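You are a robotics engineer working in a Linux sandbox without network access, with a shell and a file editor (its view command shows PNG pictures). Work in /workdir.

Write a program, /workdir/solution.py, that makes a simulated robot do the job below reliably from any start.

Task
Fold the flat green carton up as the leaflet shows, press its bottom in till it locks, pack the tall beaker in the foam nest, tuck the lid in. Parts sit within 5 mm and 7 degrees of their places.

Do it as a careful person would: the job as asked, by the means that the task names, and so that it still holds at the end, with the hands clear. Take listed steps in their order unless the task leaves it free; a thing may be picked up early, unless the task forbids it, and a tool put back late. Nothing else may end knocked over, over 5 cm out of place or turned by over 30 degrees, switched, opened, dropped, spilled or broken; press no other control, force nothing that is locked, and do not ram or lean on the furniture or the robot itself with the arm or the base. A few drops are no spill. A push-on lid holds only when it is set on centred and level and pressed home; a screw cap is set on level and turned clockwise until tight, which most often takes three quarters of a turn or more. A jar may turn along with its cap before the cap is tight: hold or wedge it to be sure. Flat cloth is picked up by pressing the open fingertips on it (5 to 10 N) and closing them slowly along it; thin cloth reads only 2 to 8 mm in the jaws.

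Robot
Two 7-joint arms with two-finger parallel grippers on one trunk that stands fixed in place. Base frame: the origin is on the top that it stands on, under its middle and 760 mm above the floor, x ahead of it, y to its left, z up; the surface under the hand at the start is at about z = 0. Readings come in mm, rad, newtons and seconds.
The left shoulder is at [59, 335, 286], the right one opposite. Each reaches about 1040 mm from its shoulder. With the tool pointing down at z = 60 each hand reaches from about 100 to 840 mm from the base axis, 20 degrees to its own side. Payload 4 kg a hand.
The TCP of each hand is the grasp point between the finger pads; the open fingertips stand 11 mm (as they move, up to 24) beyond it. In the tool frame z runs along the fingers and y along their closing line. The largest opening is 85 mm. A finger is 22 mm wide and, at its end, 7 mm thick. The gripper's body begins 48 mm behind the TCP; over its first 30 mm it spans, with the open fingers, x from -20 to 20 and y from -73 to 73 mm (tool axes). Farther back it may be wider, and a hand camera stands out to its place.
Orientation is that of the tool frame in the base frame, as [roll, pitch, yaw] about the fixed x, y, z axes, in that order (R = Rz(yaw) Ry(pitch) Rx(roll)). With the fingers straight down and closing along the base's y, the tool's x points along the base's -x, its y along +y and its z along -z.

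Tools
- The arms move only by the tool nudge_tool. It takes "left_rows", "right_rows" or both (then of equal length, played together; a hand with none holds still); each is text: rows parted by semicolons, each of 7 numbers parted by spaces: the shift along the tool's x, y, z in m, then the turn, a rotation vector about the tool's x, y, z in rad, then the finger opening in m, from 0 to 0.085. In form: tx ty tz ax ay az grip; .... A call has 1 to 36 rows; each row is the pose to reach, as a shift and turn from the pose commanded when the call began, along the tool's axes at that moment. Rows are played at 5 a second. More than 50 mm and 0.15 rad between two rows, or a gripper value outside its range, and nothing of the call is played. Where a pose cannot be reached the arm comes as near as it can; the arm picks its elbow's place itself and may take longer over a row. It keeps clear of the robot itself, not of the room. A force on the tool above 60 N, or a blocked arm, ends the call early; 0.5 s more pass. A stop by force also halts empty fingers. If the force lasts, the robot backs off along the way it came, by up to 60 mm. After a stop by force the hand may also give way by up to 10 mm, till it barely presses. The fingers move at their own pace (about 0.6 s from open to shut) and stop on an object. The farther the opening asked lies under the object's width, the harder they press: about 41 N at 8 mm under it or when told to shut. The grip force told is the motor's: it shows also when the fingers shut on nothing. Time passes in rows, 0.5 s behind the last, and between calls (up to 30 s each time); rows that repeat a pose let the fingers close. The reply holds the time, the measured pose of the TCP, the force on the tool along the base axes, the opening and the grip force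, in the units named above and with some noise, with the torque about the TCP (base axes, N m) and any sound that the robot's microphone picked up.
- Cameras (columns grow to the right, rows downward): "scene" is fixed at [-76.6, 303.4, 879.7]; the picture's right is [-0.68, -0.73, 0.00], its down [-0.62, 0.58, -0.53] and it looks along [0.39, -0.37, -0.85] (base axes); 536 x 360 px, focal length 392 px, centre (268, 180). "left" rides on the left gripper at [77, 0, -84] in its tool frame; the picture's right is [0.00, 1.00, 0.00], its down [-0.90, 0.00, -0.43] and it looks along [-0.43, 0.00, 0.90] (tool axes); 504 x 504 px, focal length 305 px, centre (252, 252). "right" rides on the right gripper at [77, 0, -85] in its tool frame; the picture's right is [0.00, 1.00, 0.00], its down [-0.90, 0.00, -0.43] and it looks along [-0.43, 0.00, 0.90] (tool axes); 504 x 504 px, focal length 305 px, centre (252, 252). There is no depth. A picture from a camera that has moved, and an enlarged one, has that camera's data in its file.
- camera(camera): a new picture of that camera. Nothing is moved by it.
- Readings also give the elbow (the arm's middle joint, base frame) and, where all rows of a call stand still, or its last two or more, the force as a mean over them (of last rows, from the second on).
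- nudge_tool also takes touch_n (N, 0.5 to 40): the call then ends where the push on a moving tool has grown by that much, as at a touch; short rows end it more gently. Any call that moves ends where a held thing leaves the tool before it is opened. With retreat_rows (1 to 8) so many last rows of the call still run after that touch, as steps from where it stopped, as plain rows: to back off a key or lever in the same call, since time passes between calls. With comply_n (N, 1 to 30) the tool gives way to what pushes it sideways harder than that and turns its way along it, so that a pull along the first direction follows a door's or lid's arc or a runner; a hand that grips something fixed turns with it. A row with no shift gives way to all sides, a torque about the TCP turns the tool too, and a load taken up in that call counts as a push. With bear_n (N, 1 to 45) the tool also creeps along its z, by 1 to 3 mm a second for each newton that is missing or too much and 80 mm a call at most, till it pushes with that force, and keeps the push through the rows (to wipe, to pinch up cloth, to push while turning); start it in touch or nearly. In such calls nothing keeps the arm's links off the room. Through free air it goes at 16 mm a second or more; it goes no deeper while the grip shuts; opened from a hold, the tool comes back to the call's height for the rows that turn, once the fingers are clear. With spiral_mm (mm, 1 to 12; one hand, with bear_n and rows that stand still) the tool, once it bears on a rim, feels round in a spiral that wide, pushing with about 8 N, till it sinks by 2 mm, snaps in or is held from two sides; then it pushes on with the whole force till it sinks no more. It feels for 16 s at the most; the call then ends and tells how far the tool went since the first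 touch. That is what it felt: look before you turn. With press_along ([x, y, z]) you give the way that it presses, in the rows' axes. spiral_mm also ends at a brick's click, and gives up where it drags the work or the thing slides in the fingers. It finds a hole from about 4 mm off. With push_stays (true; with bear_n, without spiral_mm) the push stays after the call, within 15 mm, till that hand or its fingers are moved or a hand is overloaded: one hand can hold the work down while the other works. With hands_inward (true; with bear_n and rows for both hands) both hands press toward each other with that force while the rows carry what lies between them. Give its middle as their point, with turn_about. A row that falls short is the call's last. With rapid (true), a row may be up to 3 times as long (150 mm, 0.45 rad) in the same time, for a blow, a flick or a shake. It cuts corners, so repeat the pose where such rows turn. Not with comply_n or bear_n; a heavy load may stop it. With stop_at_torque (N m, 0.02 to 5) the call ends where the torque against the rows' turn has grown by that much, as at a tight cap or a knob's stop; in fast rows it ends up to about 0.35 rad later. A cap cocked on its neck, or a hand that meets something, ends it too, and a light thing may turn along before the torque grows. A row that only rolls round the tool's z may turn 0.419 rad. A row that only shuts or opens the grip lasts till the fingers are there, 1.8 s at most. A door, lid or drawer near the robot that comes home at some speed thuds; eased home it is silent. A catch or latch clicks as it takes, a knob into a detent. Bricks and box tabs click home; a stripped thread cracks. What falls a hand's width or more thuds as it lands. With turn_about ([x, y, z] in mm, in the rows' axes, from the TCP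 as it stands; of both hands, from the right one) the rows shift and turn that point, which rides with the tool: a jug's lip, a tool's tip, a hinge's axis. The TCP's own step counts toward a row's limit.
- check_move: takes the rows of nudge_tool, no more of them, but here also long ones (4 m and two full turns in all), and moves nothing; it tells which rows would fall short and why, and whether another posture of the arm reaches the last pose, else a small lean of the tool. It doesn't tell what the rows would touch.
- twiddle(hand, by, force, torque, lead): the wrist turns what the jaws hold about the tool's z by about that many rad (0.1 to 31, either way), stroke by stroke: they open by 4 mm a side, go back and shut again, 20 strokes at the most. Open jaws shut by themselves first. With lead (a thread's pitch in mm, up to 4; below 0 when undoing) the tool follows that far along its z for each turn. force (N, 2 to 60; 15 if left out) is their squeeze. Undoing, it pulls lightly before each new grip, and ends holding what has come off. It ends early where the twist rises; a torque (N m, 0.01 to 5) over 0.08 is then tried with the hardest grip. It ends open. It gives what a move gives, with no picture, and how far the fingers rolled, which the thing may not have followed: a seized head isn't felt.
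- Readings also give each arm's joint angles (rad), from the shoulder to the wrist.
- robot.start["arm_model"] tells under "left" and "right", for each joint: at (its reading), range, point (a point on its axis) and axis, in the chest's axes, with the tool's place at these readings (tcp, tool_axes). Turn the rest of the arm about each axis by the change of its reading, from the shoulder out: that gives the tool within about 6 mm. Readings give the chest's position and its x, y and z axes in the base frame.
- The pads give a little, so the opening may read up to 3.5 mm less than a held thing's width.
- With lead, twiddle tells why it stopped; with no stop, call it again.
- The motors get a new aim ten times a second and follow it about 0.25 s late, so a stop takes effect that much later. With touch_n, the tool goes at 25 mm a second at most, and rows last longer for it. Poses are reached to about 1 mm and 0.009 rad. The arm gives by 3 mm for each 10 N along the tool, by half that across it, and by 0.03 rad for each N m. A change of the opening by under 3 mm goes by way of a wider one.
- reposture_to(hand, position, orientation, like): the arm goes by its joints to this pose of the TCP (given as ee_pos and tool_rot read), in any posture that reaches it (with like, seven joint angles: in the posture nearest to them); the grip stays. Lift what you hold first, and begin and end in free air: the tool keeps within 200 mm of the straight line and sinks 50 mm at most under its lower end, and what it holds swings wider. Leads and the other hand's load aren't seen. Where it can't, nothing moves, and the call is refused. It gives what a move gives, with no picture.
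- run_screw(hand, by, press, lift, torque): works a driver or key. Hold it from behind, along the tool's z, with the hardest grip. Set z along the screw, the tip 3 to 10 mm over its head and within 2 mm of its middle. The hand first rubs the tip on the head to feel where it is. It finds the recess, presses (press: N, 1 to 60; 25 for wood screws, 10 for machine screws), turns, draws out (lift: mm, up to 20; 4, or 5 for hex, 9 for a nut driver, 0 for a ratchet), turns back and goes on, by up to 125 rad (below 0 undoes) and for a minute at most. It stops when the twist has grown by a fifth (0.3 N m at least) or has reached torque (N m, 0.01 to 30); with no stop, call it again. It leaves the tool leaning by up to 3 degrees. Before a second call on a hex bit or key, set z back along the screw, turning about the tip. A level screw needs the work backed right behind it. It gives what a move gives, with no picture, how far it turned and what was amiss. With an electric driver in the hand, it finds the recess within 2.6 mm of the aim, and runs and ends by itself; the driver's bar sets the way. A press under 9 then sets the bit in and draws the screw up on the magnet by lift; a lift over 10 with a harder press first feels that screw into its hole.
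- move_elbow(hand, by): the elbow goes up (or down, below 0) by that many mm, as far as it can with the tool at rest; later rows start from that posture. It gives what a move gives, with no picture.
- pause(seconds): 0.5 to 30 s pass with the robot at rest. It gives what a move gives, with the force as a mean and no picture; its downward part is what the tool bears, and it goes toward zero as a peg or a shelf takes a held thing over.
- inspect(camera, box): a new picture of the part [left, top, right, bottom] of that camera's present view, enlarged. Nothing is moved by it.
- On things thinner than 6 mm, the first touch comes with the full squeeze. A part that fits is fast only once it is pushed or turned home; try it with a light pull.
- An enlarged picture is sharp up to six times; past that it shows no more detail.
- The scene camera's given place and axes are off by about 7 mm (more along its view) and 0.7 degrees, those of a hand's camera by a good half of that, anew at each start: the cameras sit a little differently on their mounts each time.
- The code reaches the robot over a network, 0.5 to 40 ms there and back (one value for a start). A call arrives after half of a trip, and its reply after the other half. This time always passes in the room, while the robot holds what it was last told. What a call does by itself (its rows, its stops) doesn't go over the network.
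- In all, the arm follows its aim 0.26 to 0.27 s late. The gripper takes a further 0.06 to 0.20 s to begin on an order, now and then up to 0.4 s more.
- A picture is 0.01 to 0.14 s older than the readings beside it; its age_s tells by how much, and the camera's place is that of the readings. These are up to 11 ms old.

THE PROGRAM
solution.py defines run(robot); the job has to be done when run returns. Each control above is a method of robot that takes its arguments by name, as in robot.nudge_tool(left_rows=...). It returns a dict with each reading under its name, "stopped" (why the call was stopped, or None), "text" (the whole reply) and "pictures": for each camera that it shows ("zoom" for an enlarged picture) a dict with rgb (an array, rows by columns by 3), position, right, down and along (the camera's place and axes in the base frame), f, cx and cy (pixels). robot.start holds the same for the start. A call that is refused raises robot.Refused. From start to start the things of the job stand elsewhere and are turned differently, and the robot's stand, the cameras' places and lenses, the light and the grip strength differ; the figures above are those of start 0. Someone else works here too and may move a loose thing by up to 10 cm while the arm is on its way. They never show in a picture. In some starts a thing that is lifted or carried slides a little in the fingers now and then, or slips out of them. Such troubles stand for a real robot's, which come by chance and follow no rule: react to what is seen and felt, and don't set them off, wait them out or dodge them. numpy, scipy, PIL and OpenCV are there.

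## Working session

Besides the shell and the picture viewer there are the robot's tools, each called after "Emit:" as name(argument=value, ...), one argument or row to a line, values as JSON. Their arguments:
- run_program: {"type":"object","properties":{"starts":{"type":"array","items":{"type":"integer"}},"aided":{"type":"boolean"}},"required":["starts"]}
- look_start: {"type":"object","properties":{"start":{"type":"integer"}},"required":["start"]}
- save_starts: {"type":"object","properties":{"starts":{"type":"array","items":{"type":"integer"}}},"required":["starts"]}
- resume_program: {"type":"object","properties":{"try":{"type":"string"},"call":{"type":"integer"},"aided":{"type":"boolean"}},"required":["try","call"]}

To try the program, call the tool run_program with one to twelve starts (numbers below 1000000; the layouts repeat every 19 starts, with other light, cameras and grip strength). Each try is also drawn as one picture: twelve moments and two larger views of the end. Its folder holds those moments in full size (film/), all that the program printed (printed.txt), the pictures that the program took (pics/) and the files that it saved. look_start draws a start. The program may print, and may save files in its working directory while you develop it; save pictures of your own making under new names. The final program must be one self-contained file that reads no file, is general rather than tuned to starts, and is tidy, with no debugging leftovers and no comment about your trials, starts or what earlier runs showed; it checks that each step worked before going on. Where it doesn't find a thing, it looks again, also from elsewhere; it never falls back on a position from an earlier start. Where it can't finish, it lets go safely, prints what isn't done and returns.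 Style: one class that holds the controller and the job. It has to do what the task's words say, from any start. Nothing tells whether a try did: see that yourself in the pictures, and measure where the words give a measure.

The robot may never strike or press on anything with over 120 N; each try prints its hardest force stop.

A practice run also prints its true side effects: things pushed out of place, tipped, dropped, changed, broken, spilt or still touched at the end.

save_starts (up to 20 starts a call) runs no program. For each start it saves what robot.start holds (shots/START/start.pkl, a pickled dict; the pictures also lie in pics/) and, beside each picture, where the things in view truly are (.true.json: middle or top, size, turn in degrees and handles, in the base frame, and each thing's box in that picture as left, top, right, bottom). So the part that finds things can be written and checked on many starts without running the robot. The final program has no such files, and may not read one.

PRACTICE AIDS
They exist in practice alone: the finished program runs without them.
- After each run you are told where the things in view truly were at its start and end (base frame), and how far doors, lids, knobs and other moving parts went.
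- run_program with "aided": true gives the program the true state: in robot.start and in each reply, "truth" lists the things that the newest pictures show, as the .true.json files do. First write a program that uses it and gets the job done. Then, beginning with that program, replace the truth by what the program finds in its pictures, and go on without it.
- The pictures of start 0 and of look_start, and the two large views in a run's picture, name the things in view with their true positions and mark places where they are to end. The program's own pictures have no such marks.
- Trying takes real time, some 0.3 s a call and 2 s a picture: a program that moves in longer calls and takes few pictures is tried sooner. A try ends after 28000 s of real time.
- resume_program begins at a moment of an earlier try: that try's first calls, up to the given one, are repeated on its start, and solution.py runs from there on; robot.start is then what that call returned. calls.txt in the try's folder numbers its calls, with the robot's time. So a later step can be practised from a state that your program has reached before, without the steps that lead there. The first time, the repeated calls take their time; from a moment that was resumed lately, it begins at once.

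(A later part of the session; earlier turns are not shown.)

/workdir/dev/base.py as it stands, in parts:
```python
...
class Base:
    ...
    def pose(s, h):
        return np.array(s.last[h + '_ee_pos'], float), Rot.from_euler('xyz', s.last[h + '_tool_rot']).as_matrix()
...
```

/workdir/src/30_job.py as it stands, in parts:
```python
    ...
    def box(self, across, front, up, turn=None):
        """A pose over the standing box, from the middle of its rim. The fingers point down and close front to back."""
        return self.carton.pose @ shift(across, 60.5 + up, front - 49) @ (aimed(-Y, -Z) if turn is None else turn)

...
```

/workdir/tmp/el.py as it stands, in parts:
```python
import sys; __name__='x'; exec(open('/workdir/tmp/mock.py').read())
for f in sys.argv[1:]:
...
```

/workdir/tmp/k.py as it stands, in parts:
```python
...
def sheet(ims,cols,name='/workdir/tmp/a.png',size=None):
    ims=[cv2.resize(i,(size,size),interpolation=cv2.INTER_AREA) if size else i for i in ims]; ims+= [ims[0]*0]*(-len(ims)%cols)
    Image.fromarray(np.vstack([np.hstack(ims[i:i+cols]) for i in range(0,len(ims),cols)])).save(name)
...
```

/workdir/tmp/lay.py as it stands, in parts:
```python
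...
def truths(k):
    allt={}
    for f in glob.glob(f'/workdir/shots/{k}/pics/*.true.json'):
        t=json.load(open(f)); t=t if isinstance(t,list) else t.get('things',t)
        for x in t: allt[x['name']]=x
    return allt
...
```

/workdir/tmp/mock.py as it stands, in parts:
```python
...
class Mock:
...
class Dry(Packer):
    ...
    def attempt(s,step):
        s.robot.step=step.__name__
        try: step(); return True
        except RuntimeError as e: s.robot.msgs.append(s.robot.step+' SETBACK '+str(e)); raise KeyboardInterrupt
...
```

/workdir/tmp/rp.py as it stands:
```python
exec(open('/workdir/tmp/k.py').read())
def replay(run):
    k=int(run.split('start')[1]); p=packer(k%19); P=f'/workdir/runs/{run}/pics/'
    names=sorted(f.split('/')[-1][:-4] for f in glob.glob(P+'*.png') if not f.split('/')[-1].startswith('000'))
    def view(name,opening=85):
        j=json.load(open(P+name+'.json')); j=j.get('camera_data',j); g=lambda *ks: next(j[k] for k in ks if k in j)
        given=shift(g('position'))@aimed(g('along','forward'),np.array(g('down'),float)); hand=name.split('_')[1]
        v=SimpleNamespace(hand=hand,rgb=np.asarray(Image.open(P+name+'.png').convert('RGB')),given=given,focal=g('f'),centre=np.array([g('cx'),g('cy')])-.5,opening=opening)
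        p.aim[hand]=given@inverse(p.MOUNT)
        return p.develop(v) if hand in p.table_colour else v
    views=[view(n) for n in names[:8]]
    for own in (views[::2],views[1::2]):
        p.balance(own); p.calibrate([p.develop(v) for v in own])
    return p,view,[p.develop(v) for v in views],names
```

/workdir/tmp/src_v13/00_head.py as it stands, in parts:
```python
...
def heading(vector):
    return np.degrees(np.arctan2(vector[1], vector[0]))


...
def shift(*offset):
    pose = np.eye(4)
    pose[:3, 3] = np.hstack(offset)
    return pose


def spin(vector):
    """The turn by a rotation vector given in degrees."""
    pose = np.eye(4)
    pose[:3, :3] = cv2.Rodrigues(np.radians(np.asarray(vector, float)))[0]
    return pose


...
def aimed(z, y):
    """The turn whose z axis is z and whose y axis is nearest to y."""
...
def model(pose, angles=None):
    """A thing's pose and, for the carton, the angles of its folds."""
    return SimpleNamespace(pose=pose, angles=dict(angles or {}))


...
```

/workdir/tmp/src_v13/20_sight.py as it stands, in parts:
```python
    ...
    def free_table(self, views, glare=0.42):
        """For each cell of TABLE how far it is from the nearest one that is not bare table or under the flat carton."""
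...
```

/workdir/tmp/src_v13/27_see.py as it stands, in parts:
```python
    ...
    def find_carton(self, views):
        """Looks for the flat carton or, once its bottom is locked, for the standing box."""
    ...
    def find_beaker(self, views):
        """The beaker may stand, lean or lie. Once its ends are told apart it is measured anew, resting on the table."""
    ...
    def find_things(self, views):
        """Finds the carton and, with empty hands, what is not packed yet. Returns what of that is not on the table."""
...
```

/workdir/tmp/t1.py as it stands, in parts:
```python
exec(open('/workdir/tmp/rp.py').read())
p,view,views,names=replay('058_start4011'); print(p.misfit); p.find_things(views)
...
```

View /workdir/tmp/a.png

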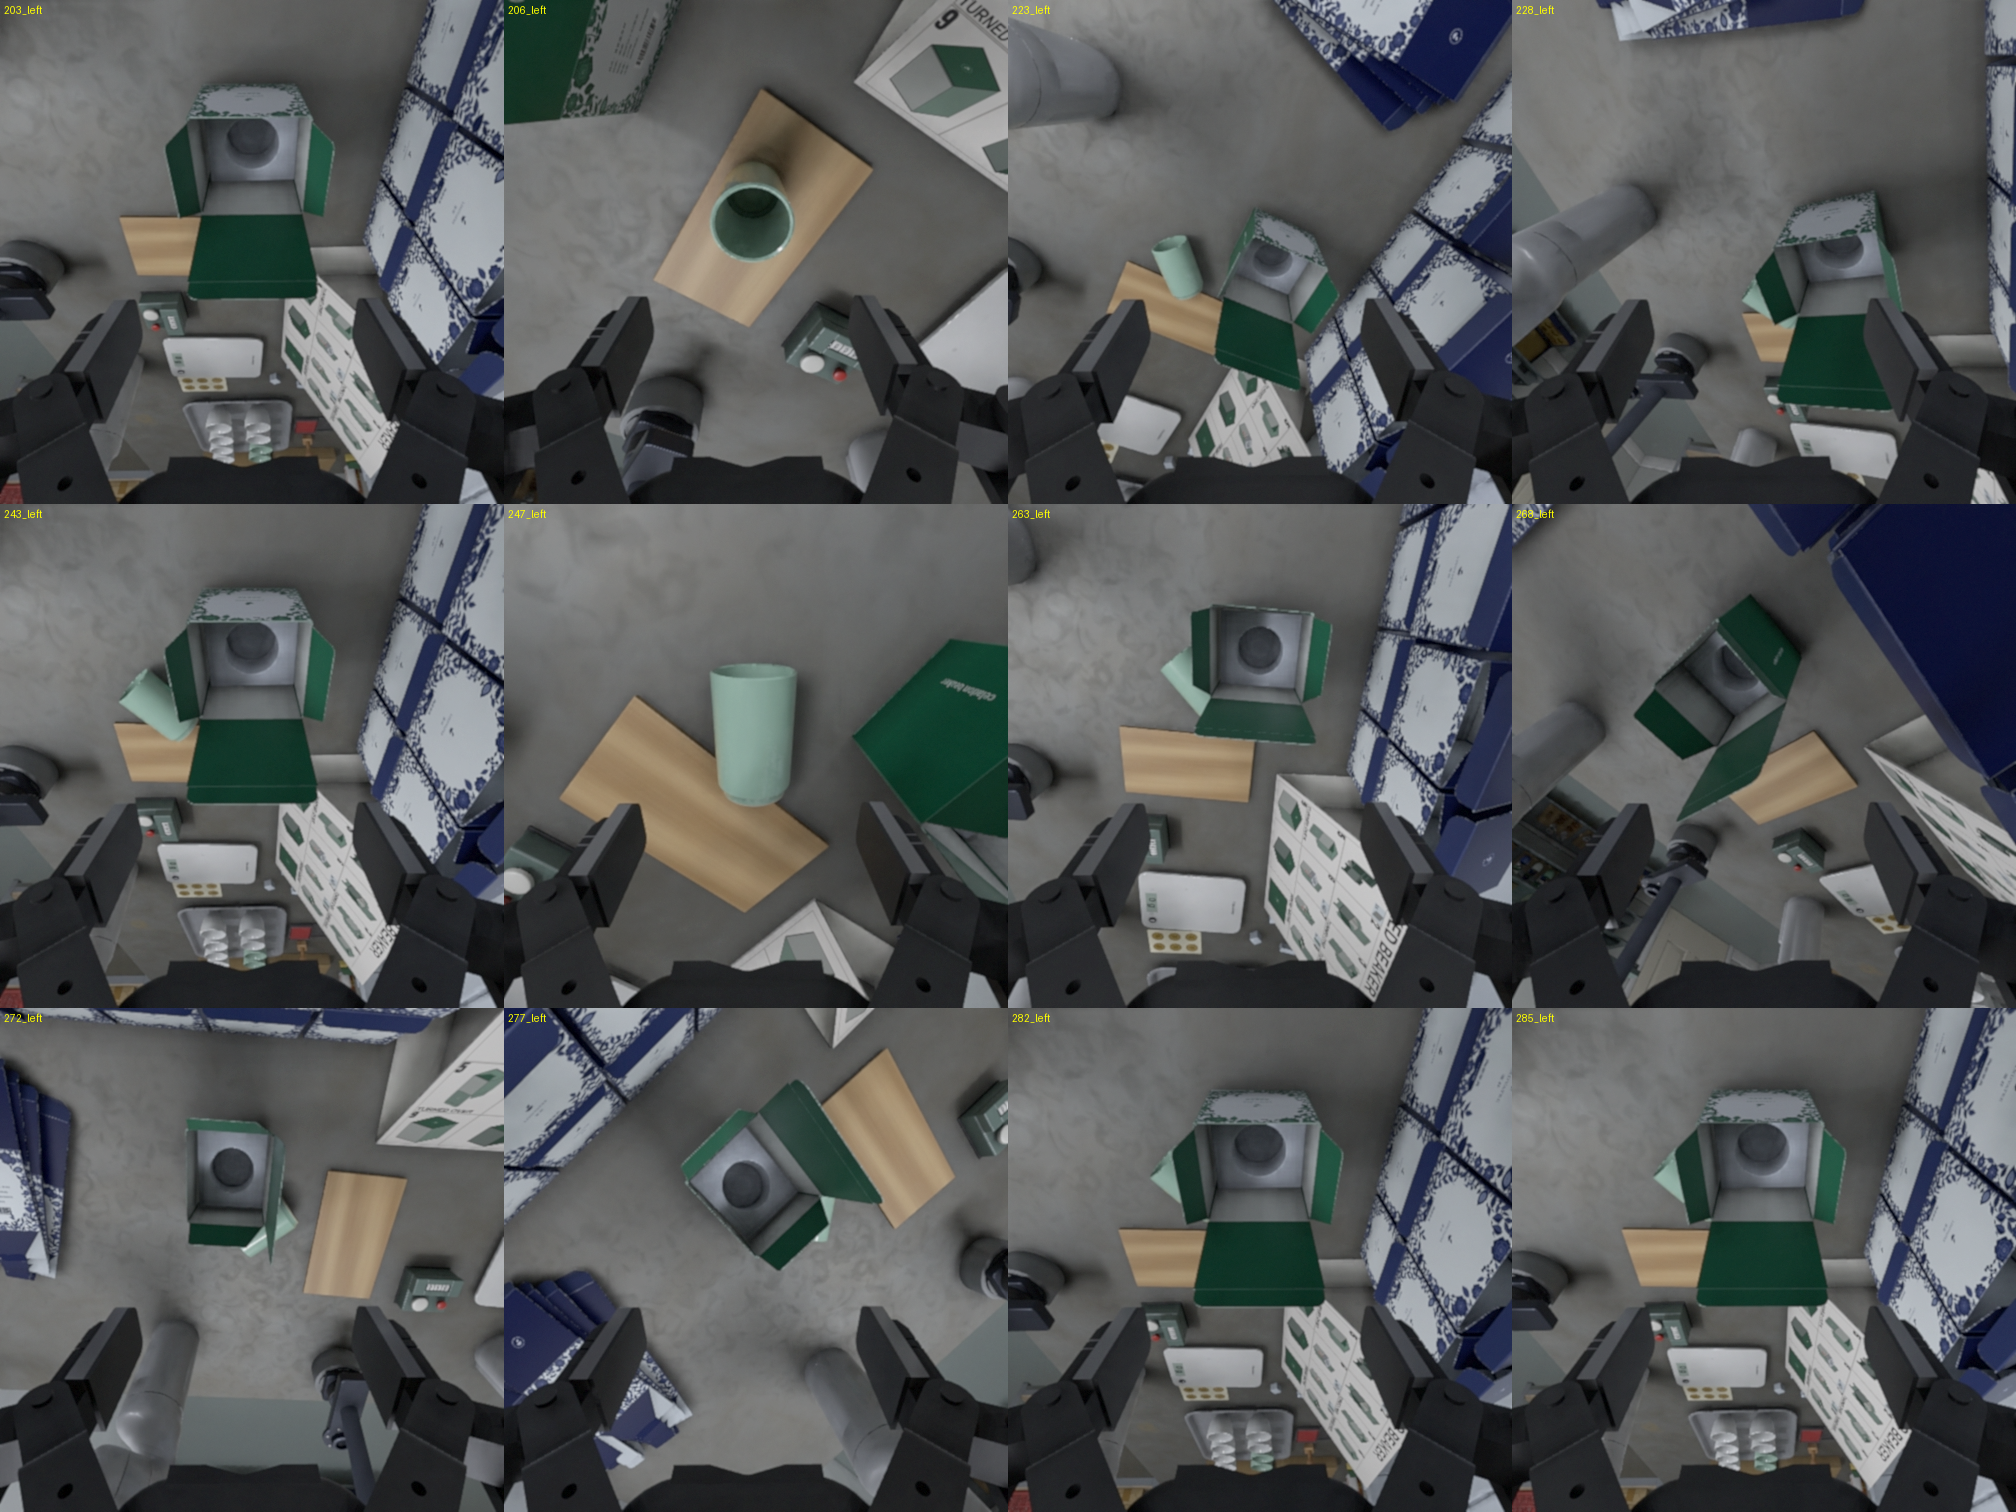

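```bash
cd /workdir && cat src/20_sight.py | sed -n 1,159p; cat tmp/ed.py; cat tmp/k.py | head -40
```

```text
    # ------------------------------------------------------------------ pictures

    def look(self, hand):
        """A new picture of a hand's camera."""
        picture = self.robot.camera(camera=hand)['pictures'][hand]
        given = shift(picture['position']) @ aimed(picture['along'], np.array(picture['down'], float))
        view = SimpleNamespace(hand=hand, rgb=np.asarray(picture['rgb']), given=given, focal=picture['f'],
                               centre=np.array([picture['cx'], picture['cy']]) - 0.5, opening=self.opening(hand))
        return self.develop(view) if hand in self.table_colour else view

    def load(self, hand):
        """Points round the nest or the beaker that a hand holds, or None."""
        if not self.holding[hand]:
            return None
        nest = np.vstack([SHAPES['nest'] + Z * height for height in (-23, 23)])
        return carried(self.aim[hand] @ self.held, 1.04 * (nest if 'nest' in self.holding[hand] else SHAPES['beaker']))

    def develop(self, view, hidden=None):
        """Adds the corrected pose, the colour channels and the part that the fingers and a hidden body leave free."""
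        view.pose = view.given @ self.correction[view.hand]
        logs = np.log(np.float32(view.rgb) / np.float32(self.table_colour[view.hand]) + 0.08)
        view.green = logs @ np.float32([-0.75, 1, -0.25])
        view.blue = logs @ np.float32([-0.5, -0.5, 1])
        view.light = logs.mean(2)
        colours = np.exp(logs)
        greenness = colours @ np.float32([-0.75, 1, -0.25])
        view.contrast = {'carton': greenness / 0.09, 'nest': np.sqrt(colours) @ np.float32([-0.5, 0, 1.5]) / 0.15,
                         'beaker': np.minimum(greenness, 0.35) / 0.1, 'mouth': -view.light / 0.35}
        own = SimpleNamespace(pose=self.MOUNT @ self.correction[view.hand], focal=view.focal, centre=view.centre)
        view.clear = np.ones(view.light.shape, np.float32)
        half, tip = view.opening / 2, tip_reach(view.opening)
        for side in (-1, 1):
            for part in (((12, half - 1, half + 9, tip + 1), (12, half - 1, half + 15, tip - 32)),
                         ((20, half - 2, half + 24, tip - 36), (20, 0, half / 2 + 60, -58))):
                corners = [(x, side * y, z) for width, inner, outer, z in part
                           for x in (-width, width) for y in (inner, outer)]
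                cv2.fillConvexPoly(view.clear, cv2.convexHull(np.int32(project(own, np.array(corners)))), 0)
        if hidden is not None:
            cv2.fillConvexPoly(view.clear, cv2.convexHull(np.int32(project(view, hidden))), 0)
        green, blue = (cv2.blur(image, (3, 3)) for image in (view.green, view.blue))
        evidence = {'carton': (view.green - 0.4) / 0.1,
                    'nest': np.minimum.reduce([(blue - 0.1) / 0.04, (view.light - 0.3) / 0.2, (0.15 - green) / 0.05]),
                    'beaker': np.minimum((green - 0.115) / 0.05, (0.6 - green) / 0.1),
                    'mouth': np.minimum((green - 0.19) / 0.04, (0.65 - green) / 0.1)}
        view.evidence = {kind: cv2.resize(np.clip(image, -1, 1) * view.clear, None, fx=1 / 3, fy=1 / 3,
                                          interpolation=cv2.INTER_AREA) for kind, image in evidence.items()}
        return view

    @staticmethod
    def triangulate(views, poses, tracks):
        """The points that the tracks of pixels show, and the pixel errors that are left."""
        cameras = [SimpleNamespace(pose=pose, focal=view.focal, centre=view.centre) for view, pose in zip(views, poses)]
        ways = np.stack([unit(rays(camera, np.nan_to_num(tracks[:, k]))) for k, camera in enumerate(cameras)], 1)
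        across = (np.eye(3) - ways[..., None] * ways[..., None, :]) * ~np.isnan(tracks[..., :1, None])
        sums = np.einsum('nvij,vj->ni', across, [pose[:3, 3] for pose in poses])
        points = np.linalg.solve(across.sum(1) + 1e-9 * np.eye(3), sums[..., None])[..., 0]
        return points, np.nan_to_num(np.stack([project(camera, points) for camera in cameras], 1) - tracks)

    def match(self, views):
        """Pixels of the same features in several views, NaN where a view lacks one."""
        finder, features, groups = cv2.SIFT_create(1500, contrastThreshold=0.015), [], []
        for view in views:
            keys, marks = finder.detectAndCompute(cv2.cvtColor(view.rgb, cv2.COLOR_RGB2GRAY), np.uint8(view.clear))
            features.append((np.array([key.pt for key in keys]) - 0.25, np.sqrt(marks / marks.sum(1, keepdims=True))))
        for i, j in itertools.combinations(range(len(views)), 2):
            likeness = features[i][1] @ features[j][1].T
            partner, gap = likeness.argmax(1), 1 - np.sort(likeness, 1)[:, -2:]
            kept = np.flatnonzero((likeness.argmax(0)[partner] == np.arange(len(partner)))
                                  & (gap[:, 1] < 0.72 * gap[:, 0]))
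            pairs = np.stack([features[i][0][kept], features[j][0][partner[kept]]], 1)
            points, errors = self.triangulate((views[i], views[j]), (views[i].given, views[j].given), pairs)
            for k in kept[(abs(errors).max((1, 2), initial=0) < 8) & (abs(points[:, 2] - 90) < 170)]:
                new = {(i, k), (j, partner[k])}
                groups = [group for group in groups if not group & new] + [
                    new.union(*(group for group in groups if group & new))]
        tracks = np.full((len(groups), len(views), 2), np.nan)
        for track, group in zip(tracks, groups):
            for i, k in group:
                track[i] = features[i][0][k]
        return tracks

    def calibrate(self, views):
        """Finds how a camera sits on its mount: features must meet in space, the open pads lie on their edges."""
        tracks = self.match(views)
        seen = ~np.isnan(tracks[..., 0])

        def change(x):
            return shift(x[:3]) @ spin(x[3:6] / 5)

        def feature_errors(x):
            poses = [view.given @ change(x) @ change(own) for view, own in zip(views, x[6:].reshape(-1, 6))]
            errors = self.triangulate(views, poses, tracks)[1]
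            return np.r_[errors[seen].ravel(), 0.05 * x[:3], 0.15 * x[3:6], 2 * x[6:]]

        def pad_pixels(x, points):
            own = SimpleNamespace(pose=self.MOUNT @ change(x), focal=views[0].focal, centre=views[0].centre)
            return project(own, points)

        edges = [((-11, side * 42.65, z), Z, (-1, -side, 0)) for side in (-1, 1) for z in np.linspace(-18, 3, 10)]
        edges += [((x, side * 42.65, 11), X, (0, -side, 1)) for side in (-1, 1) for x in np.linspace(-7, 7, 10)]
        points, along, outward = (np.array(part, float) for part in zip(*edges))
        darkness = -np.mean([view.light for view in views], 0)
        x = np.zeros(6 + 6 * len(views))
        for scale in (1, 0.3):
            x = least_squares(feature_errors, x, loss='cauchy', f_scale=scale, max_nfev=20).x
        for reach in (9, 5, 3, 2):
            pixels = pad_pixels(x, points)
            normals = edge_normals(pixels, pad_pixels(x, points + along), pad_pixels(x, points + outward))
            offset, drop = find_edges(darkness, pixels, normals, reach)
            x = least_squares(lambda x: np.r_[feature_errors(x), (drop > 0.1) * (
                ((pad_pixels(x, points) - pixels) * normals).sum(1) - offset)],
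                x, loss='cauchy', f_scale=reach / 6, max_nfev=15).x
        misfit = np.median(abs(feature_errors(x)))
        if misfit < self.misfit[views[0].hand]:
            self.correction[views[0].hand], self.misfit[views[0].hand] = change(x), misfit

    def balance(self, views):
        """Takes the commonest colour in front of the robot, the table's, as this camera's grey."""
        colours = []
        for view in views:
            pixels = project(SimpleNamespace(pose=view.given, focal=view.focal, centre=view.centre), self.TABLE)
            shown = (pixels > 1).all(-1) & (pixels < [502, 290]).all(-1)
            colours.append(sample(np.float32(view.rgb), pixels)[shown])
        logs = np.log(np.vstack(colours) + 2)
        mode = np.median(logs, 0)
        for width in (0.15, 0.08, 0.05, 0.03):
            apart = logs - mode
            level = apart.mean(1, keepdims=True)
            weight = np.exp(-((apart - level) ** 2).sum(1) / width ** 2 - (level[:, 0] / 0.3) ** 2)
            mode = weight @ logs / weight.sum()
        self.table_colour[views[0].hand] = np.exp(mode) - 2

    def free_table(self, views, glare=0.42):
        """For each cell of TABLE how far it is from the nearest one that is not bare table or under the flat carton."""
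        votes, shown = 0, 0
        for view in views:
            pixels = project(view, self.TABLE)
            green, blue, light = (sample(cv2.blur(own, (5, 5)), pixels) for own in (view.green, view.blue, view.light))
            clear = sample(view.clear, pixels) > 0.99
            votes += clear & (np.hypot(green, blue) < 0.075) & (light > -0.9) & (light < glare)
            shown += clear
        bare = (votes > 0.34 * shown) & (votes >= np.minimum(shown, 2))
        if self.carton.pose[2, 3] < 20:
            bare |= inside(self.FOOTPRINT * 1.04, carried(inverse(self.carton.pose), self.TABLE)[..., :2])
        bare = cv2.morphologyEx(np.uint8(bare), cv2.MORPH_CLOSE, np.ones((3, 3)))
        return 5 * cv2.distanceTransform(bare, cv2.DIST_L2, 5)

    def free_spots(self):
        """Spots on the table and how much room there is round each, the standing box counted in."""
        spots = self.TABLE[30:76:3, 30:170:3].reshape(-1, 3)
        room = self.room(self.free, spots)
        if self.standing():
            room = np.minimum(room, np.linalg.norm((spots - self.box(0, 0, 0)[:3, 3])[:, :2], axis=1) - 130)
        return spots, room

    def room(self, free, points):
        """How much bare table there is round these points."""
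        return sample(free, (points[..., 1::-1] - self.TABLE[0, 0, 1::-1]) / 5)
def sub(name, *pairs):
    f='/workdir/src/'+name; s=open(f).read()
    for a,b in zip(pairs[::2],pairs[1::2]):
        assert a in s, (name,a[:60])
        s=s.replace(a,b)
    open(f,'w').write(s)
def method(name, title, text):
    import re
    f='/workdir/src/'+name; s=open(f).read()
    m=re.search(r'(    @staticmethod\n)?    def %s\(.*?(?=\n    def |\n    @|\n    # ---|\Z)'%title, s, re.S); assert m, title
    open(f,'w').write(s[:m.start()]+text.strip('\n')+'\n'+s[m.end():])
import pickle, glob, json, sys, time
exec(''.join(open(f).read() for f in sorted(glob.glob('/workdir/src/[0-8]*.py'))))
from PIL import Image
np.set_printoptions(precision=1, suppress=True, linewidth=200)
def truths(k):
    allt={}
    for f in glob.glob(f'/workdir/shots/{k}/pics/*.true.json'):
        t=json.load(open(f)); t=t if isinstance(t,list) else t.get('things',t)
        for x in t: allt[x['name']]=x
    return allt
def packer(k):
    r=SimpleNamespace(start=pickle.load(open(f'/workdir/shots/{k}/start.pkl','rb'))); return Packer(r)
def load(f):
    d=pickle.load(open(f,'rb')); k=int(f.split('start')[1].split('/')[0]); p=packer(k%19)
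    vars(p).update(d['state']); views=[]
    for v in d['views']:
        v=SimpleNamespace(**v); v.rgb=cv2.imdecode(v.rgb,1); views.append(p.develop(v))
    return p,views,d
def thing(d,name): return next((t for t in (d['truth'] or [])[::-1] if t['name']==name),None)
def sheet(ims,cols,name='/workdir/tmp/a.png',size=None):
    ims=[cv2.resize(i,(size,size),interpolation=cv2.INTER_AREA) if size else i for i in ims]; ims+= [ims[0]*0]*(-len(ims)%cols)
    Image.fromarray(np.vstack([np.hstack(ims[i:i+cols]) for i in range(0,len(ims),cols)])).save(name)
def bright(v): return np.uint8(np.clip((v.rgb/255.)**.75*275,0,255))
def overlay(p,v,faces,zoom=1,col=(255,0,255)):
    im=cv2.resize(bright(v),None,fx=zoom,fy=zoom,interpolation=cv2.INTER_CUBIC); label,_=p.render(v,faces)
    for k,(pose,shape,_) in enumerate(faces):
        near=cv2.dilate(np.uint8(label==k),np.ones((3,3)))
        for q in project(v,carried(pose,shape)):
            if (q>0).all() and (q<503).all() and near[int(q[1]+.5),int(q[0]+.5)]: cv2.circle(im,tuple(np.int32((q+.5)*zoom-.5)),1,col,-1)
    return im
```

```bash
cd /workdir && sed -n '/def seek/,$p' src/25_fit.py; sed -n '/def measure/,/def seek/p' src/25_fit.py; cat tmp/mock.py
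```

```text
    def seek(self, kind, views, stances, height, width, spread):
        """Looks all over the table for a thing in one of these stances, where its colour gathers at a height."""
        votes, shown = 0, 0
        for view in views:
            pixels = project(view, self.TABLE + height * Z)
            votes += np.maximum(0, sample(view.evidence[kind], (pixels - 1) / 3))
            shown += sample(view.clear, pixels)
        votes, found = cv2.blur(votes / (shown + 0.5), (width // 5, width // 5)), []
        while len(found) < 4 and (not found or votes.max() > 0.12):
            spot = self.TABLE.reshape(-1, 3)[votes.argmax()]
            votes[np.linalg.norm(self.TABLE - spot, axis=2) < width] = 0
            near = sorted(views, key=lambda view: -view.focal / np.linalg.norm(view.pose[:3, 3] - spot) * sample(
                cv2.blur(view.clear, (91, 91), borderType=cv2.BORDER_CONSTANT),
                project(view, spot + height * Z))[0])[:4]
            things = [model(shift(spot) @ stance.pose, stance.angles) for stance in stances]
            tries = []
            for thing in sorted(things, key=lambda thing: -self.agreement(kind, thing, near))[:3]:
                vary = self.varied(thing, shift(spot + height * Z), np.multiply(spread, 4), {})
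                thing = vary(self.climb(kind, vary, 6, near))
                vary = self.varied(thing, shift(thing.pose[:3, 3]), spread, {})
                tries.append(self.snap(kind, vary, np.zeros(6), near))
            found.append(max(tries, key=lambda thing: thing.support))
        return max(found, key=lambda thing: thing.support)
    def measure(self, kind, thing, views, frame, spread, loose=None):
        """The thing as the pictures show it. Spread and loose tell how far its pose and its folds may be off."""
        vary, start = self.varied(thing, frame, spread, loose or {}), np.zeros(6 + len(loose or {}))
        return max((self.snap(kind, vary, x, views) for x in (start, self.climb(kind, vary, len(start), views))),
                   key=lambda found: found.score)

    def seek(self, kind, views, stances, height, width, spread):
# kinematic dry run of the job on the saved layouts
exec(open('/workdir/tmp/k.py').read())
import traceback
class Mock:
    class Refused(Exception): pass
    def __init__(s,k):
        s.start=pickle.load(open(f'/workdir/shots/{k}/start.pkl','rb')); s.k=Packer(SimpleNamespace(start=s.start))
        s.q={h:s.k.joints(h) for h in HANDS}; s.pose=dict(s.k.aim); s.g={h:85. for h in HANDS}; s.t=0; s.msgs=[]; s.step=''; s.n=0; s.dy=max(0,truths(k).get('foam nest',{'centre':[0,0]})['centre'][1]+60); s.op=dict(s.g); s.far={}; s.wrist={}; s.trace=[]; s.raised=0
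    def reply(s,stopped=None):
        r=dict(t=s.t,stopped=stopped,text=''); s.n+=1
        for h in HANDS:
            r.update({h+'_ee_pos':s.pose[h][:3,3].tolist(),h+'_tool_rot':Rotation.from_matrix(s.pose[h][:3,:3]).as_euler('xyz').tolist(),h+'_wrist_force':[0,0,0],h+'_opening':s.op[h],h+'_finger_force':0,h+'_joint angles':s.q[h].tolist()})
        return r
    def say(s,m):
        m=s.step+':'+m
        if not any(x[:len(s.step)+8]==m[:len(s.step)+8] for x in s.msgs): s.msgs.append(m)
    def nudge_tool(s,**kw):
        for h in HANDS:
            if h+'_rows' not in kw: continue
            R=np.array([[float(x) for x in r.split()] for r in kw[h+'_rows'].split(';')]); assert len(R)<=36
            P=[s.pose[h]@shift(r[:3]*1000)@spin(np.degrees(r[3:6])) for r in R]
            for a,b in zip([s.pose[h]]+P,P):
                assert np.linalg.norm((a-b)[:3,3])<50 and np.linalg.norm(turn_of(inverse(a)@b))<8.59
                s.q[h],m=s.k.follow(h,s.q[h],[b])
                if m<0.0: s.say(f'{h[0]}limit {m:.2f} {b[:3,3].round()} q{np.argmax(abs(s.q[h])/[3.05,2.2,3.05,2.53,3.05,2.04,3.05])+1}')
                pts=s.k.chain(h,s.q[h])[1]
                if h=='left':
                    s.far[s.step]=max(s.far.get(s.step,(0,0)),(round(pts[3,1]),round(pts[5,1]))); s.trace.append(pts[3].round())
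                    s.wrist[s.step]=max(s.wrist.get(s.step,0),round(pts[5,1]))
            s.pose[h]=P[-1]; g=R[-1,6]*1000; assert 0<=R[:,6].min() and R[:,6].max()<=.085
            if abs(g-s.g[h])>.1: s.op[h]={(48,15):26,(42,8):16,(80,48):56,(85,48):56 if s.step=='pick_tipped_beaker' else 48,(5,0):3 if s.step=='squeeze_tuck' else 0}.get((round(s.g[h]),round(g)),g)
            s.g[h]=g
        s.t+=len(R)*.2+.5
        if kw.get('touch_n')==5 and s.step=='insert_beaker': return s.reply('force')
        return s.reply('force' if kw.get('touch_n')==4 and s.step=='pick_carton' else None)
    def pause(s,seconds): s.t+=seconds; return s.reply()
    def move_elbow(s,hand,by):
        for _ in range(40): s.q[hand]=s.q[hand]+s.k.joint_step(hand,s.q[hand],s.pose[hand],rise=.4)[0]
        s.t+=2; s.raised+=1; return s.reply()
    def reposture_to(s,hand,position,orientation,like=None):
        s.say(f'{hand[0]}REPOSTURE {np.round(position)}'); s.pose[hand]=shift(position); s.pose[hand][:3,:3]=Rotation.from_euler('xyz',orientation).as_matrix(); s.q[hand]=np.array(like); s.t+=14; return s.reply()
class Dry(Packer):
    def look(s,h): s.looks+=1; return SimpleNamespace(hand=h)
    def balance(s,v): pass
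    def calibrate(s,v): s.misfit[v[0].hand]=0
    def develop(s,v): return v
    def free_table(s,v,glare=0):
        T=s.TABLE; yb=s.T.get('beaker board',{'centre':[0,s.nest[1,3]-20]})['centre'][1]
        f=(T[...,0]<555)&(T[...,1]>yb+65)&(T[...,1]<yb+430)|inside(s.FOOTPRINT*1.04,carried(inverse(s.carton.pose),T)[...,:2])
        return cv2.distanceTransform(np.uint8(f),cv2.DIST_L2,5)*5
    def find_things(s,v):
        T=s.T; t=T.get('green beaker carton',dict(centre=[210,190,0],yaw=0))
        s.carton=SimpleNamespace(pose=shift(t['centre'])@spin(Z*t['yaw'])@shift(96.8,0,8),angles=dict(tube=4,notched=0,hook1=0,hook2=0,tongue=0,dust1=0,dust2=0,lid=0,tuck=0))
        n=T.get('foam nest',dict(centre=[200,-50,32],yaw=10)); s.nest=shift(n['centre'])@spin(Z*n['yaw'])
        b=T.get('tall beaker',dict(centre=[350,-50,54],tilt=0)); s.beaker=shift(b['centre'])@spin(Z*b.get('yaw',0)*(b['tilt']==90))@spin(Y*b['tilt'])
        if b['tilt']>20 and False: s.beaker=shift(340,-100,54)
        return []
    def see_carton(s,v,mode,*g):
        if g: s.carton.angles.update(g[{'fold_bottom':len(g)//3 if len(g)==3 and len(g[0])==1 else len(g)==2}.get(s.robot.step,0)])
    def see_packed(s,kind): s.inspect_box(); s.packed.append(kind); setattr(s,kind,s.box(0,0,-94,aimed(Y,Z)))
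    def see_nest(s,*a,**k): pass
    def see_lock(s,*a): pass
    def see_beaker(s,*a,**k): pass
    def develop(s,v,h=None): return v
    def plan_pick(s,w):
        o=Packer.plan_pick(s,w); s.robot.msgs.append('%d,%d,%d,%d'%(*o[0][:2],o[1],o[2])); return o
    def attempt(s,step):
        s.robot.step=step.__name__
        try: step(); return True
        except RuntimeError as e: s.robot.msgs.append(s.robot.step+' SETBACK '+str(e)); raise KeyboardInterrupt
def randomise(T,seed):
    g=np.random.default_rng(seed); T=dict(T); n=T.get('foam nest',dict(centre=[200,-50,32])); c=T.get('green beaker carton',dict(centre=[210,190,0],yaw=0))
    mid=carried(shift(c['centre'])@spin(Z*c['yaw']),(40,20,0))+np.r_[g.uniform(-25,25,2),0]; yaw=g.uniform(-180,180)
    T['green beaker carton']=dict(centre=mid-carried(spin(Z*yaw),(40,20,0)),yaw=yaw)
    T['foam nest']=dict(centre=n['centre']+np.r_[g.uniform(-30,30,2),0],yaw=g.uniform(-180,180))
    b=T['tall beaker']['centre']; kind=g.integers(3)
    if kind==0: T['tall beaker']=dict(centre=np.r_[b[:2]+g.uniform(-50,50,2),54],tilt=0,yaw=0)
    if kind==1: T['tall beaker']=dict(centre=np.r_[g.uniform(250,430),n['centre'][1]+g.uniform(-200,-110),29],tilt=90,yaw=g.uniform(-180,180))
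    if kind==2: T['tall beaker']=dict(centre=np.r_[g.uniform(330,430),b[1]+g.uniform(-90,60),29],tilt=90,yaw=g.uniform(-180,180))
    return T
if __name__=='__main__':
  for k in (map(int,sys.argv[1:]) if sys.argv[1:] else range(19)):
    r=Mock(k%19); p=Dry(r); p.T=truths(k%19); p.looks=0; t0=time.time()
    if k>18: p.T=randomise(p.T,k)
    try: p.work()
    except KeyboardInterrupt: pass
    p.finished=p.next_step() is None; b=p.T['tall beaker']; m=[x for x in r.msgs if ':' in x or 'SET' in x]
    if m or not p.finished or k<19: print(k,p.finished,round(r.t),'cpu%d'%(time.time()-t0),np.int32(b['centre'][:2]),b['tilt'],round(b.get('yaw',0)),'up',r.raised,{k[:9]:v[0] for k,v in r.far.items() if v[0]>450},{k[:9]:v for k,v in r.wrist.items() if v>470},' | '.join(m).replace('. ',' ').replace('  ',' '))
```

```bash
cd /workdir && cat > tmp/r1.py <<'E'
exec(open('/workdir/tmp/rp.py').read())
p,view,views,names=replay('080_start8023')
p.find_things(views); f0=p.free_table(views)
p.carton=model(shift(396,197,60)@spin(Z*-162)@spin(X*90)@shift(0,0,98.3),dict(tube=90,notched=90,hook1=90,hook2=90,tongue=90,dust1=-16,dust2=-16,lid=0,tuck=0)); p.packed=['nest']
ims=[f0]
i=0
groups=[k for k in range(8,len(names)-7) if [n.split('_')[1] for n in names[k:k+8]]==['left','right']*4]
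for k in groups:
    vs=[view(n) for n in names[k:k+8]]
    t=time.time(); p.carton=p.find_carton(vs); b=p.find_beaker(vs)
    print(names[k],p.box(0,0,0)[:3,3],round(heading(p.carton.pose[:3,2])),'%.2f'%p.carton.support,'beaker',b.pose[:3,3],b.pose[:3,2].round(2).tolist(),'%.2f'%b.support,round(time.time()-t))
    ims.append(p.free_table(vs))
out=[cv2.resize(cv2.applyColorMap(np.uint8(np.clip(f*2.5,0,255)),cv2.COLORMAP_TURBO)[::-1,::-1,::-1],None,fx=3,fy=3,interpolation=cv2.INTER_NEAREST) for f in ims[:4]]
sheet(out,2)
E
python tmp/r1.py
```

```text
223_left [392.6 220.5 120.6] 90 0.84 beaker [267.3 130.7  28.6] [-0.63, 0.78, 0.02] 0.83 7
263_left [399.5 225.6 120.7] 89 0.87 beaker [365.  123.3  32.8] [-1.0, -0.01, 0.02] 0.22 5
293_left [399.6 225.8 121.2] 89 0.87 beaker [313.5 171.8  28.2] [-0.62, 0.78, 0.0] 0.53 6
331_left [399.6 225.8 120.7] 89 0.81 beaker [ 477.1 -246.6   29.5] [0.0, -1.0, 0.01] 0.22 4
361_left [399.6 225.9 120.2] 89 0.86 beaker [313.6 171.7  28.2] [-0.62, 0.78, -0.0] 0.52 6
401_left [379.8 243.  120.6] 109 0.81 beaker [ 454.3 -248.    54.5] [-0.25, 0.42, 0.87] 0.28 6
438_left [379.8 242.9 120.6] 109 0.80 beaker [313.6 171.6  28.6] [-0.62, 0.78, -0.0] 0.48 5
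```

View /workdir/tmp/a.png

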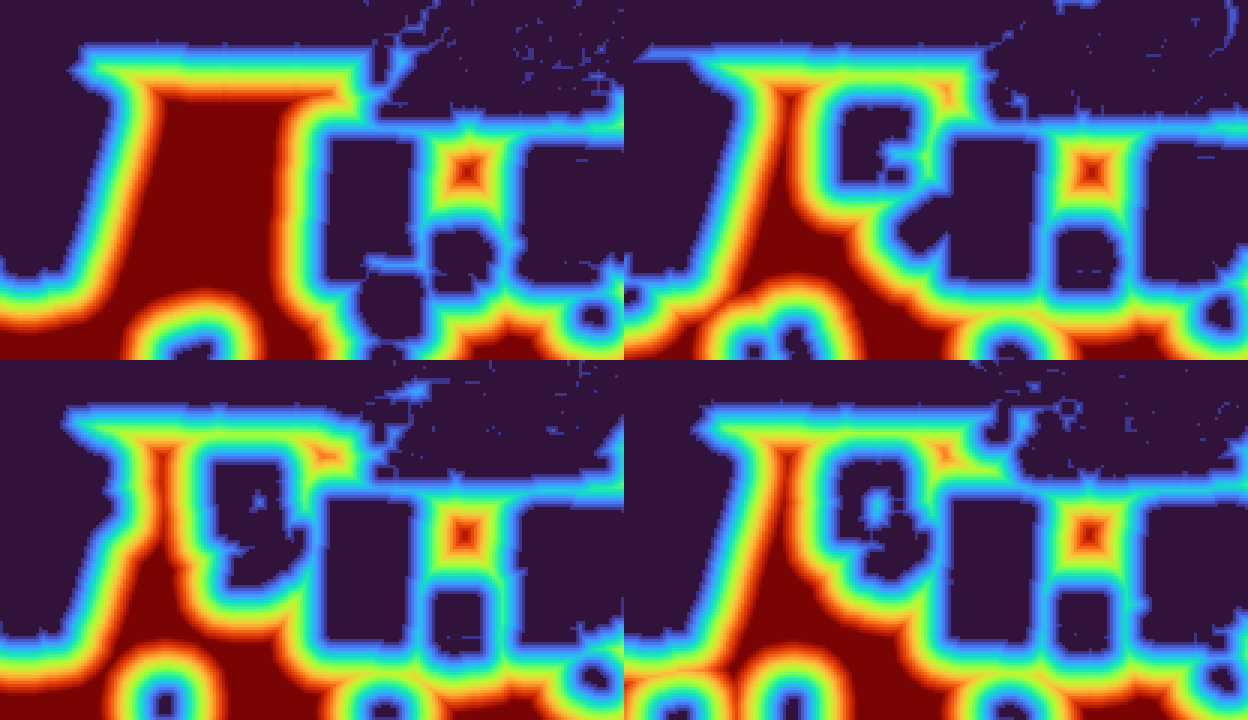

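```bash
cd /workdir && cat > tmp/zone.py <<'E'
src=open('/workdir/tmp/mock.py').read().split("if __name__")[0]; exec(src)
import io, contextlib
from multiprocessing import Pool
def one(a):
    x,y,yaw=a
    r=Mock(5); p=Dry(r); p.T=truths(5); p.looks=0; p.find_things(None); p.free=p.free_table(None)
    p.carton=model(shift(x,y,0)@spin(Z*yaw)@shift(0,49,60.5)@aimed(Y,Z),dict(tube=90,notched=90,hook1=90,hook2=90,tongue=90,dust1=-8,dust2=0,lid=0,tuck=0))
    p.beaker=shift(330,-20,54); p.nest=shift(200,-50,32)
    with contextlib.redirect_stdout(io.StringIO()):
      try:
        for st in (p.inspect_box,p.flare_flaps,p.pick_nest,p.insert_nest,p.pick_beaker,p.insert_beaker,p.bend_tuck,p.fold_dust_flaps,p.close_lid): p.attempt(st)
      except KeyboardInterrupt: pass
    m=[k for k in r.msgs if 'pick' not in k]
    return a,max(v[0] for v in r.far.values()),max(r.wrist.values()),m
if __name__=='__main__':
    grid=[(x,y,0) for x in (310,340,370,400,430) for y in (0,60,200,300,350,400)]+[(385,y,w) for y in (120,240,360) for w in (-40,-25,25,40)]
    for a,e,w,m in Pool(4).map(one,grid): print(a,e,w,' | '.join(k.replace('. ',' ').replace('  ',' ')[:48] for k in m))
E
nproc; time python tmp/zone.py
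```

```text
2
(310, 0, 0) 359 538 
(310, 60, 0) 360 543 
(310, 200, 0) 444 553 
(310, 300, 0) 548 561 
(310, 350, 0) 584 583 
(310, 400, 0) 573 633 
(340, 0, 0) 359 538 
(340, 60, 0) 361 543 
(340, 200, 0) 385 553 
(340, 300, 0) 541 561 
(340, 350, 0) 573 583 
(340, 400, 0) 571 633 
(370, 0, 0) 374 538 
(370, 60, 0) 368 543 
(370, 200, 0) 401 553 
(370, 300, 0) 485 561 
(370, 350, 0) 531 583 
(370, 400, 0) 577 633 
(400, 0, 0) 381 538 
(400, 60, 0) 376 543 
(400, 200, 0) 416 553 
(400, 300, 0) 498 561 
(400, 350, 0) 558 583 
(400, 400, 0) 587 633 
(430, 0, 0) 360 538 
(430, 60, 0) 383 543 
(430, 200, 0) 432 553 
(430, 300, 0) 495 561 
(430, 350, 0) 525 583 
(430, 400, 0) 561 633 
(385, 120, -40) 366 553 
(385, 120, -25) 365 551 
(385, 120, 25) 362 538 bend_tuck:llimit -0.07 [423 39 195.] q4
(385, 120, 40) 360 537 bend_tuck:llimit -0.11 [434 62 226.] q4 | fold_dust_flaps:llimit -0.05 [321 91 239.] q7
(385, 240, -40) 387 559 
(385, 240, -25) 389 559 
(385, 240, 25) 465 548 
(385, 240, 40) 461 543 bend_tuck:llimit -0.10 [436 179 217.] q4
(385, 360, -40) 462 566 
(385, 360, -25) 487 571 
(385, 360, 25) 594 571 
(385, 360, 40) 615 556 
real	0m19.321s
user	0m37.795s
sys	0m0.115s
```

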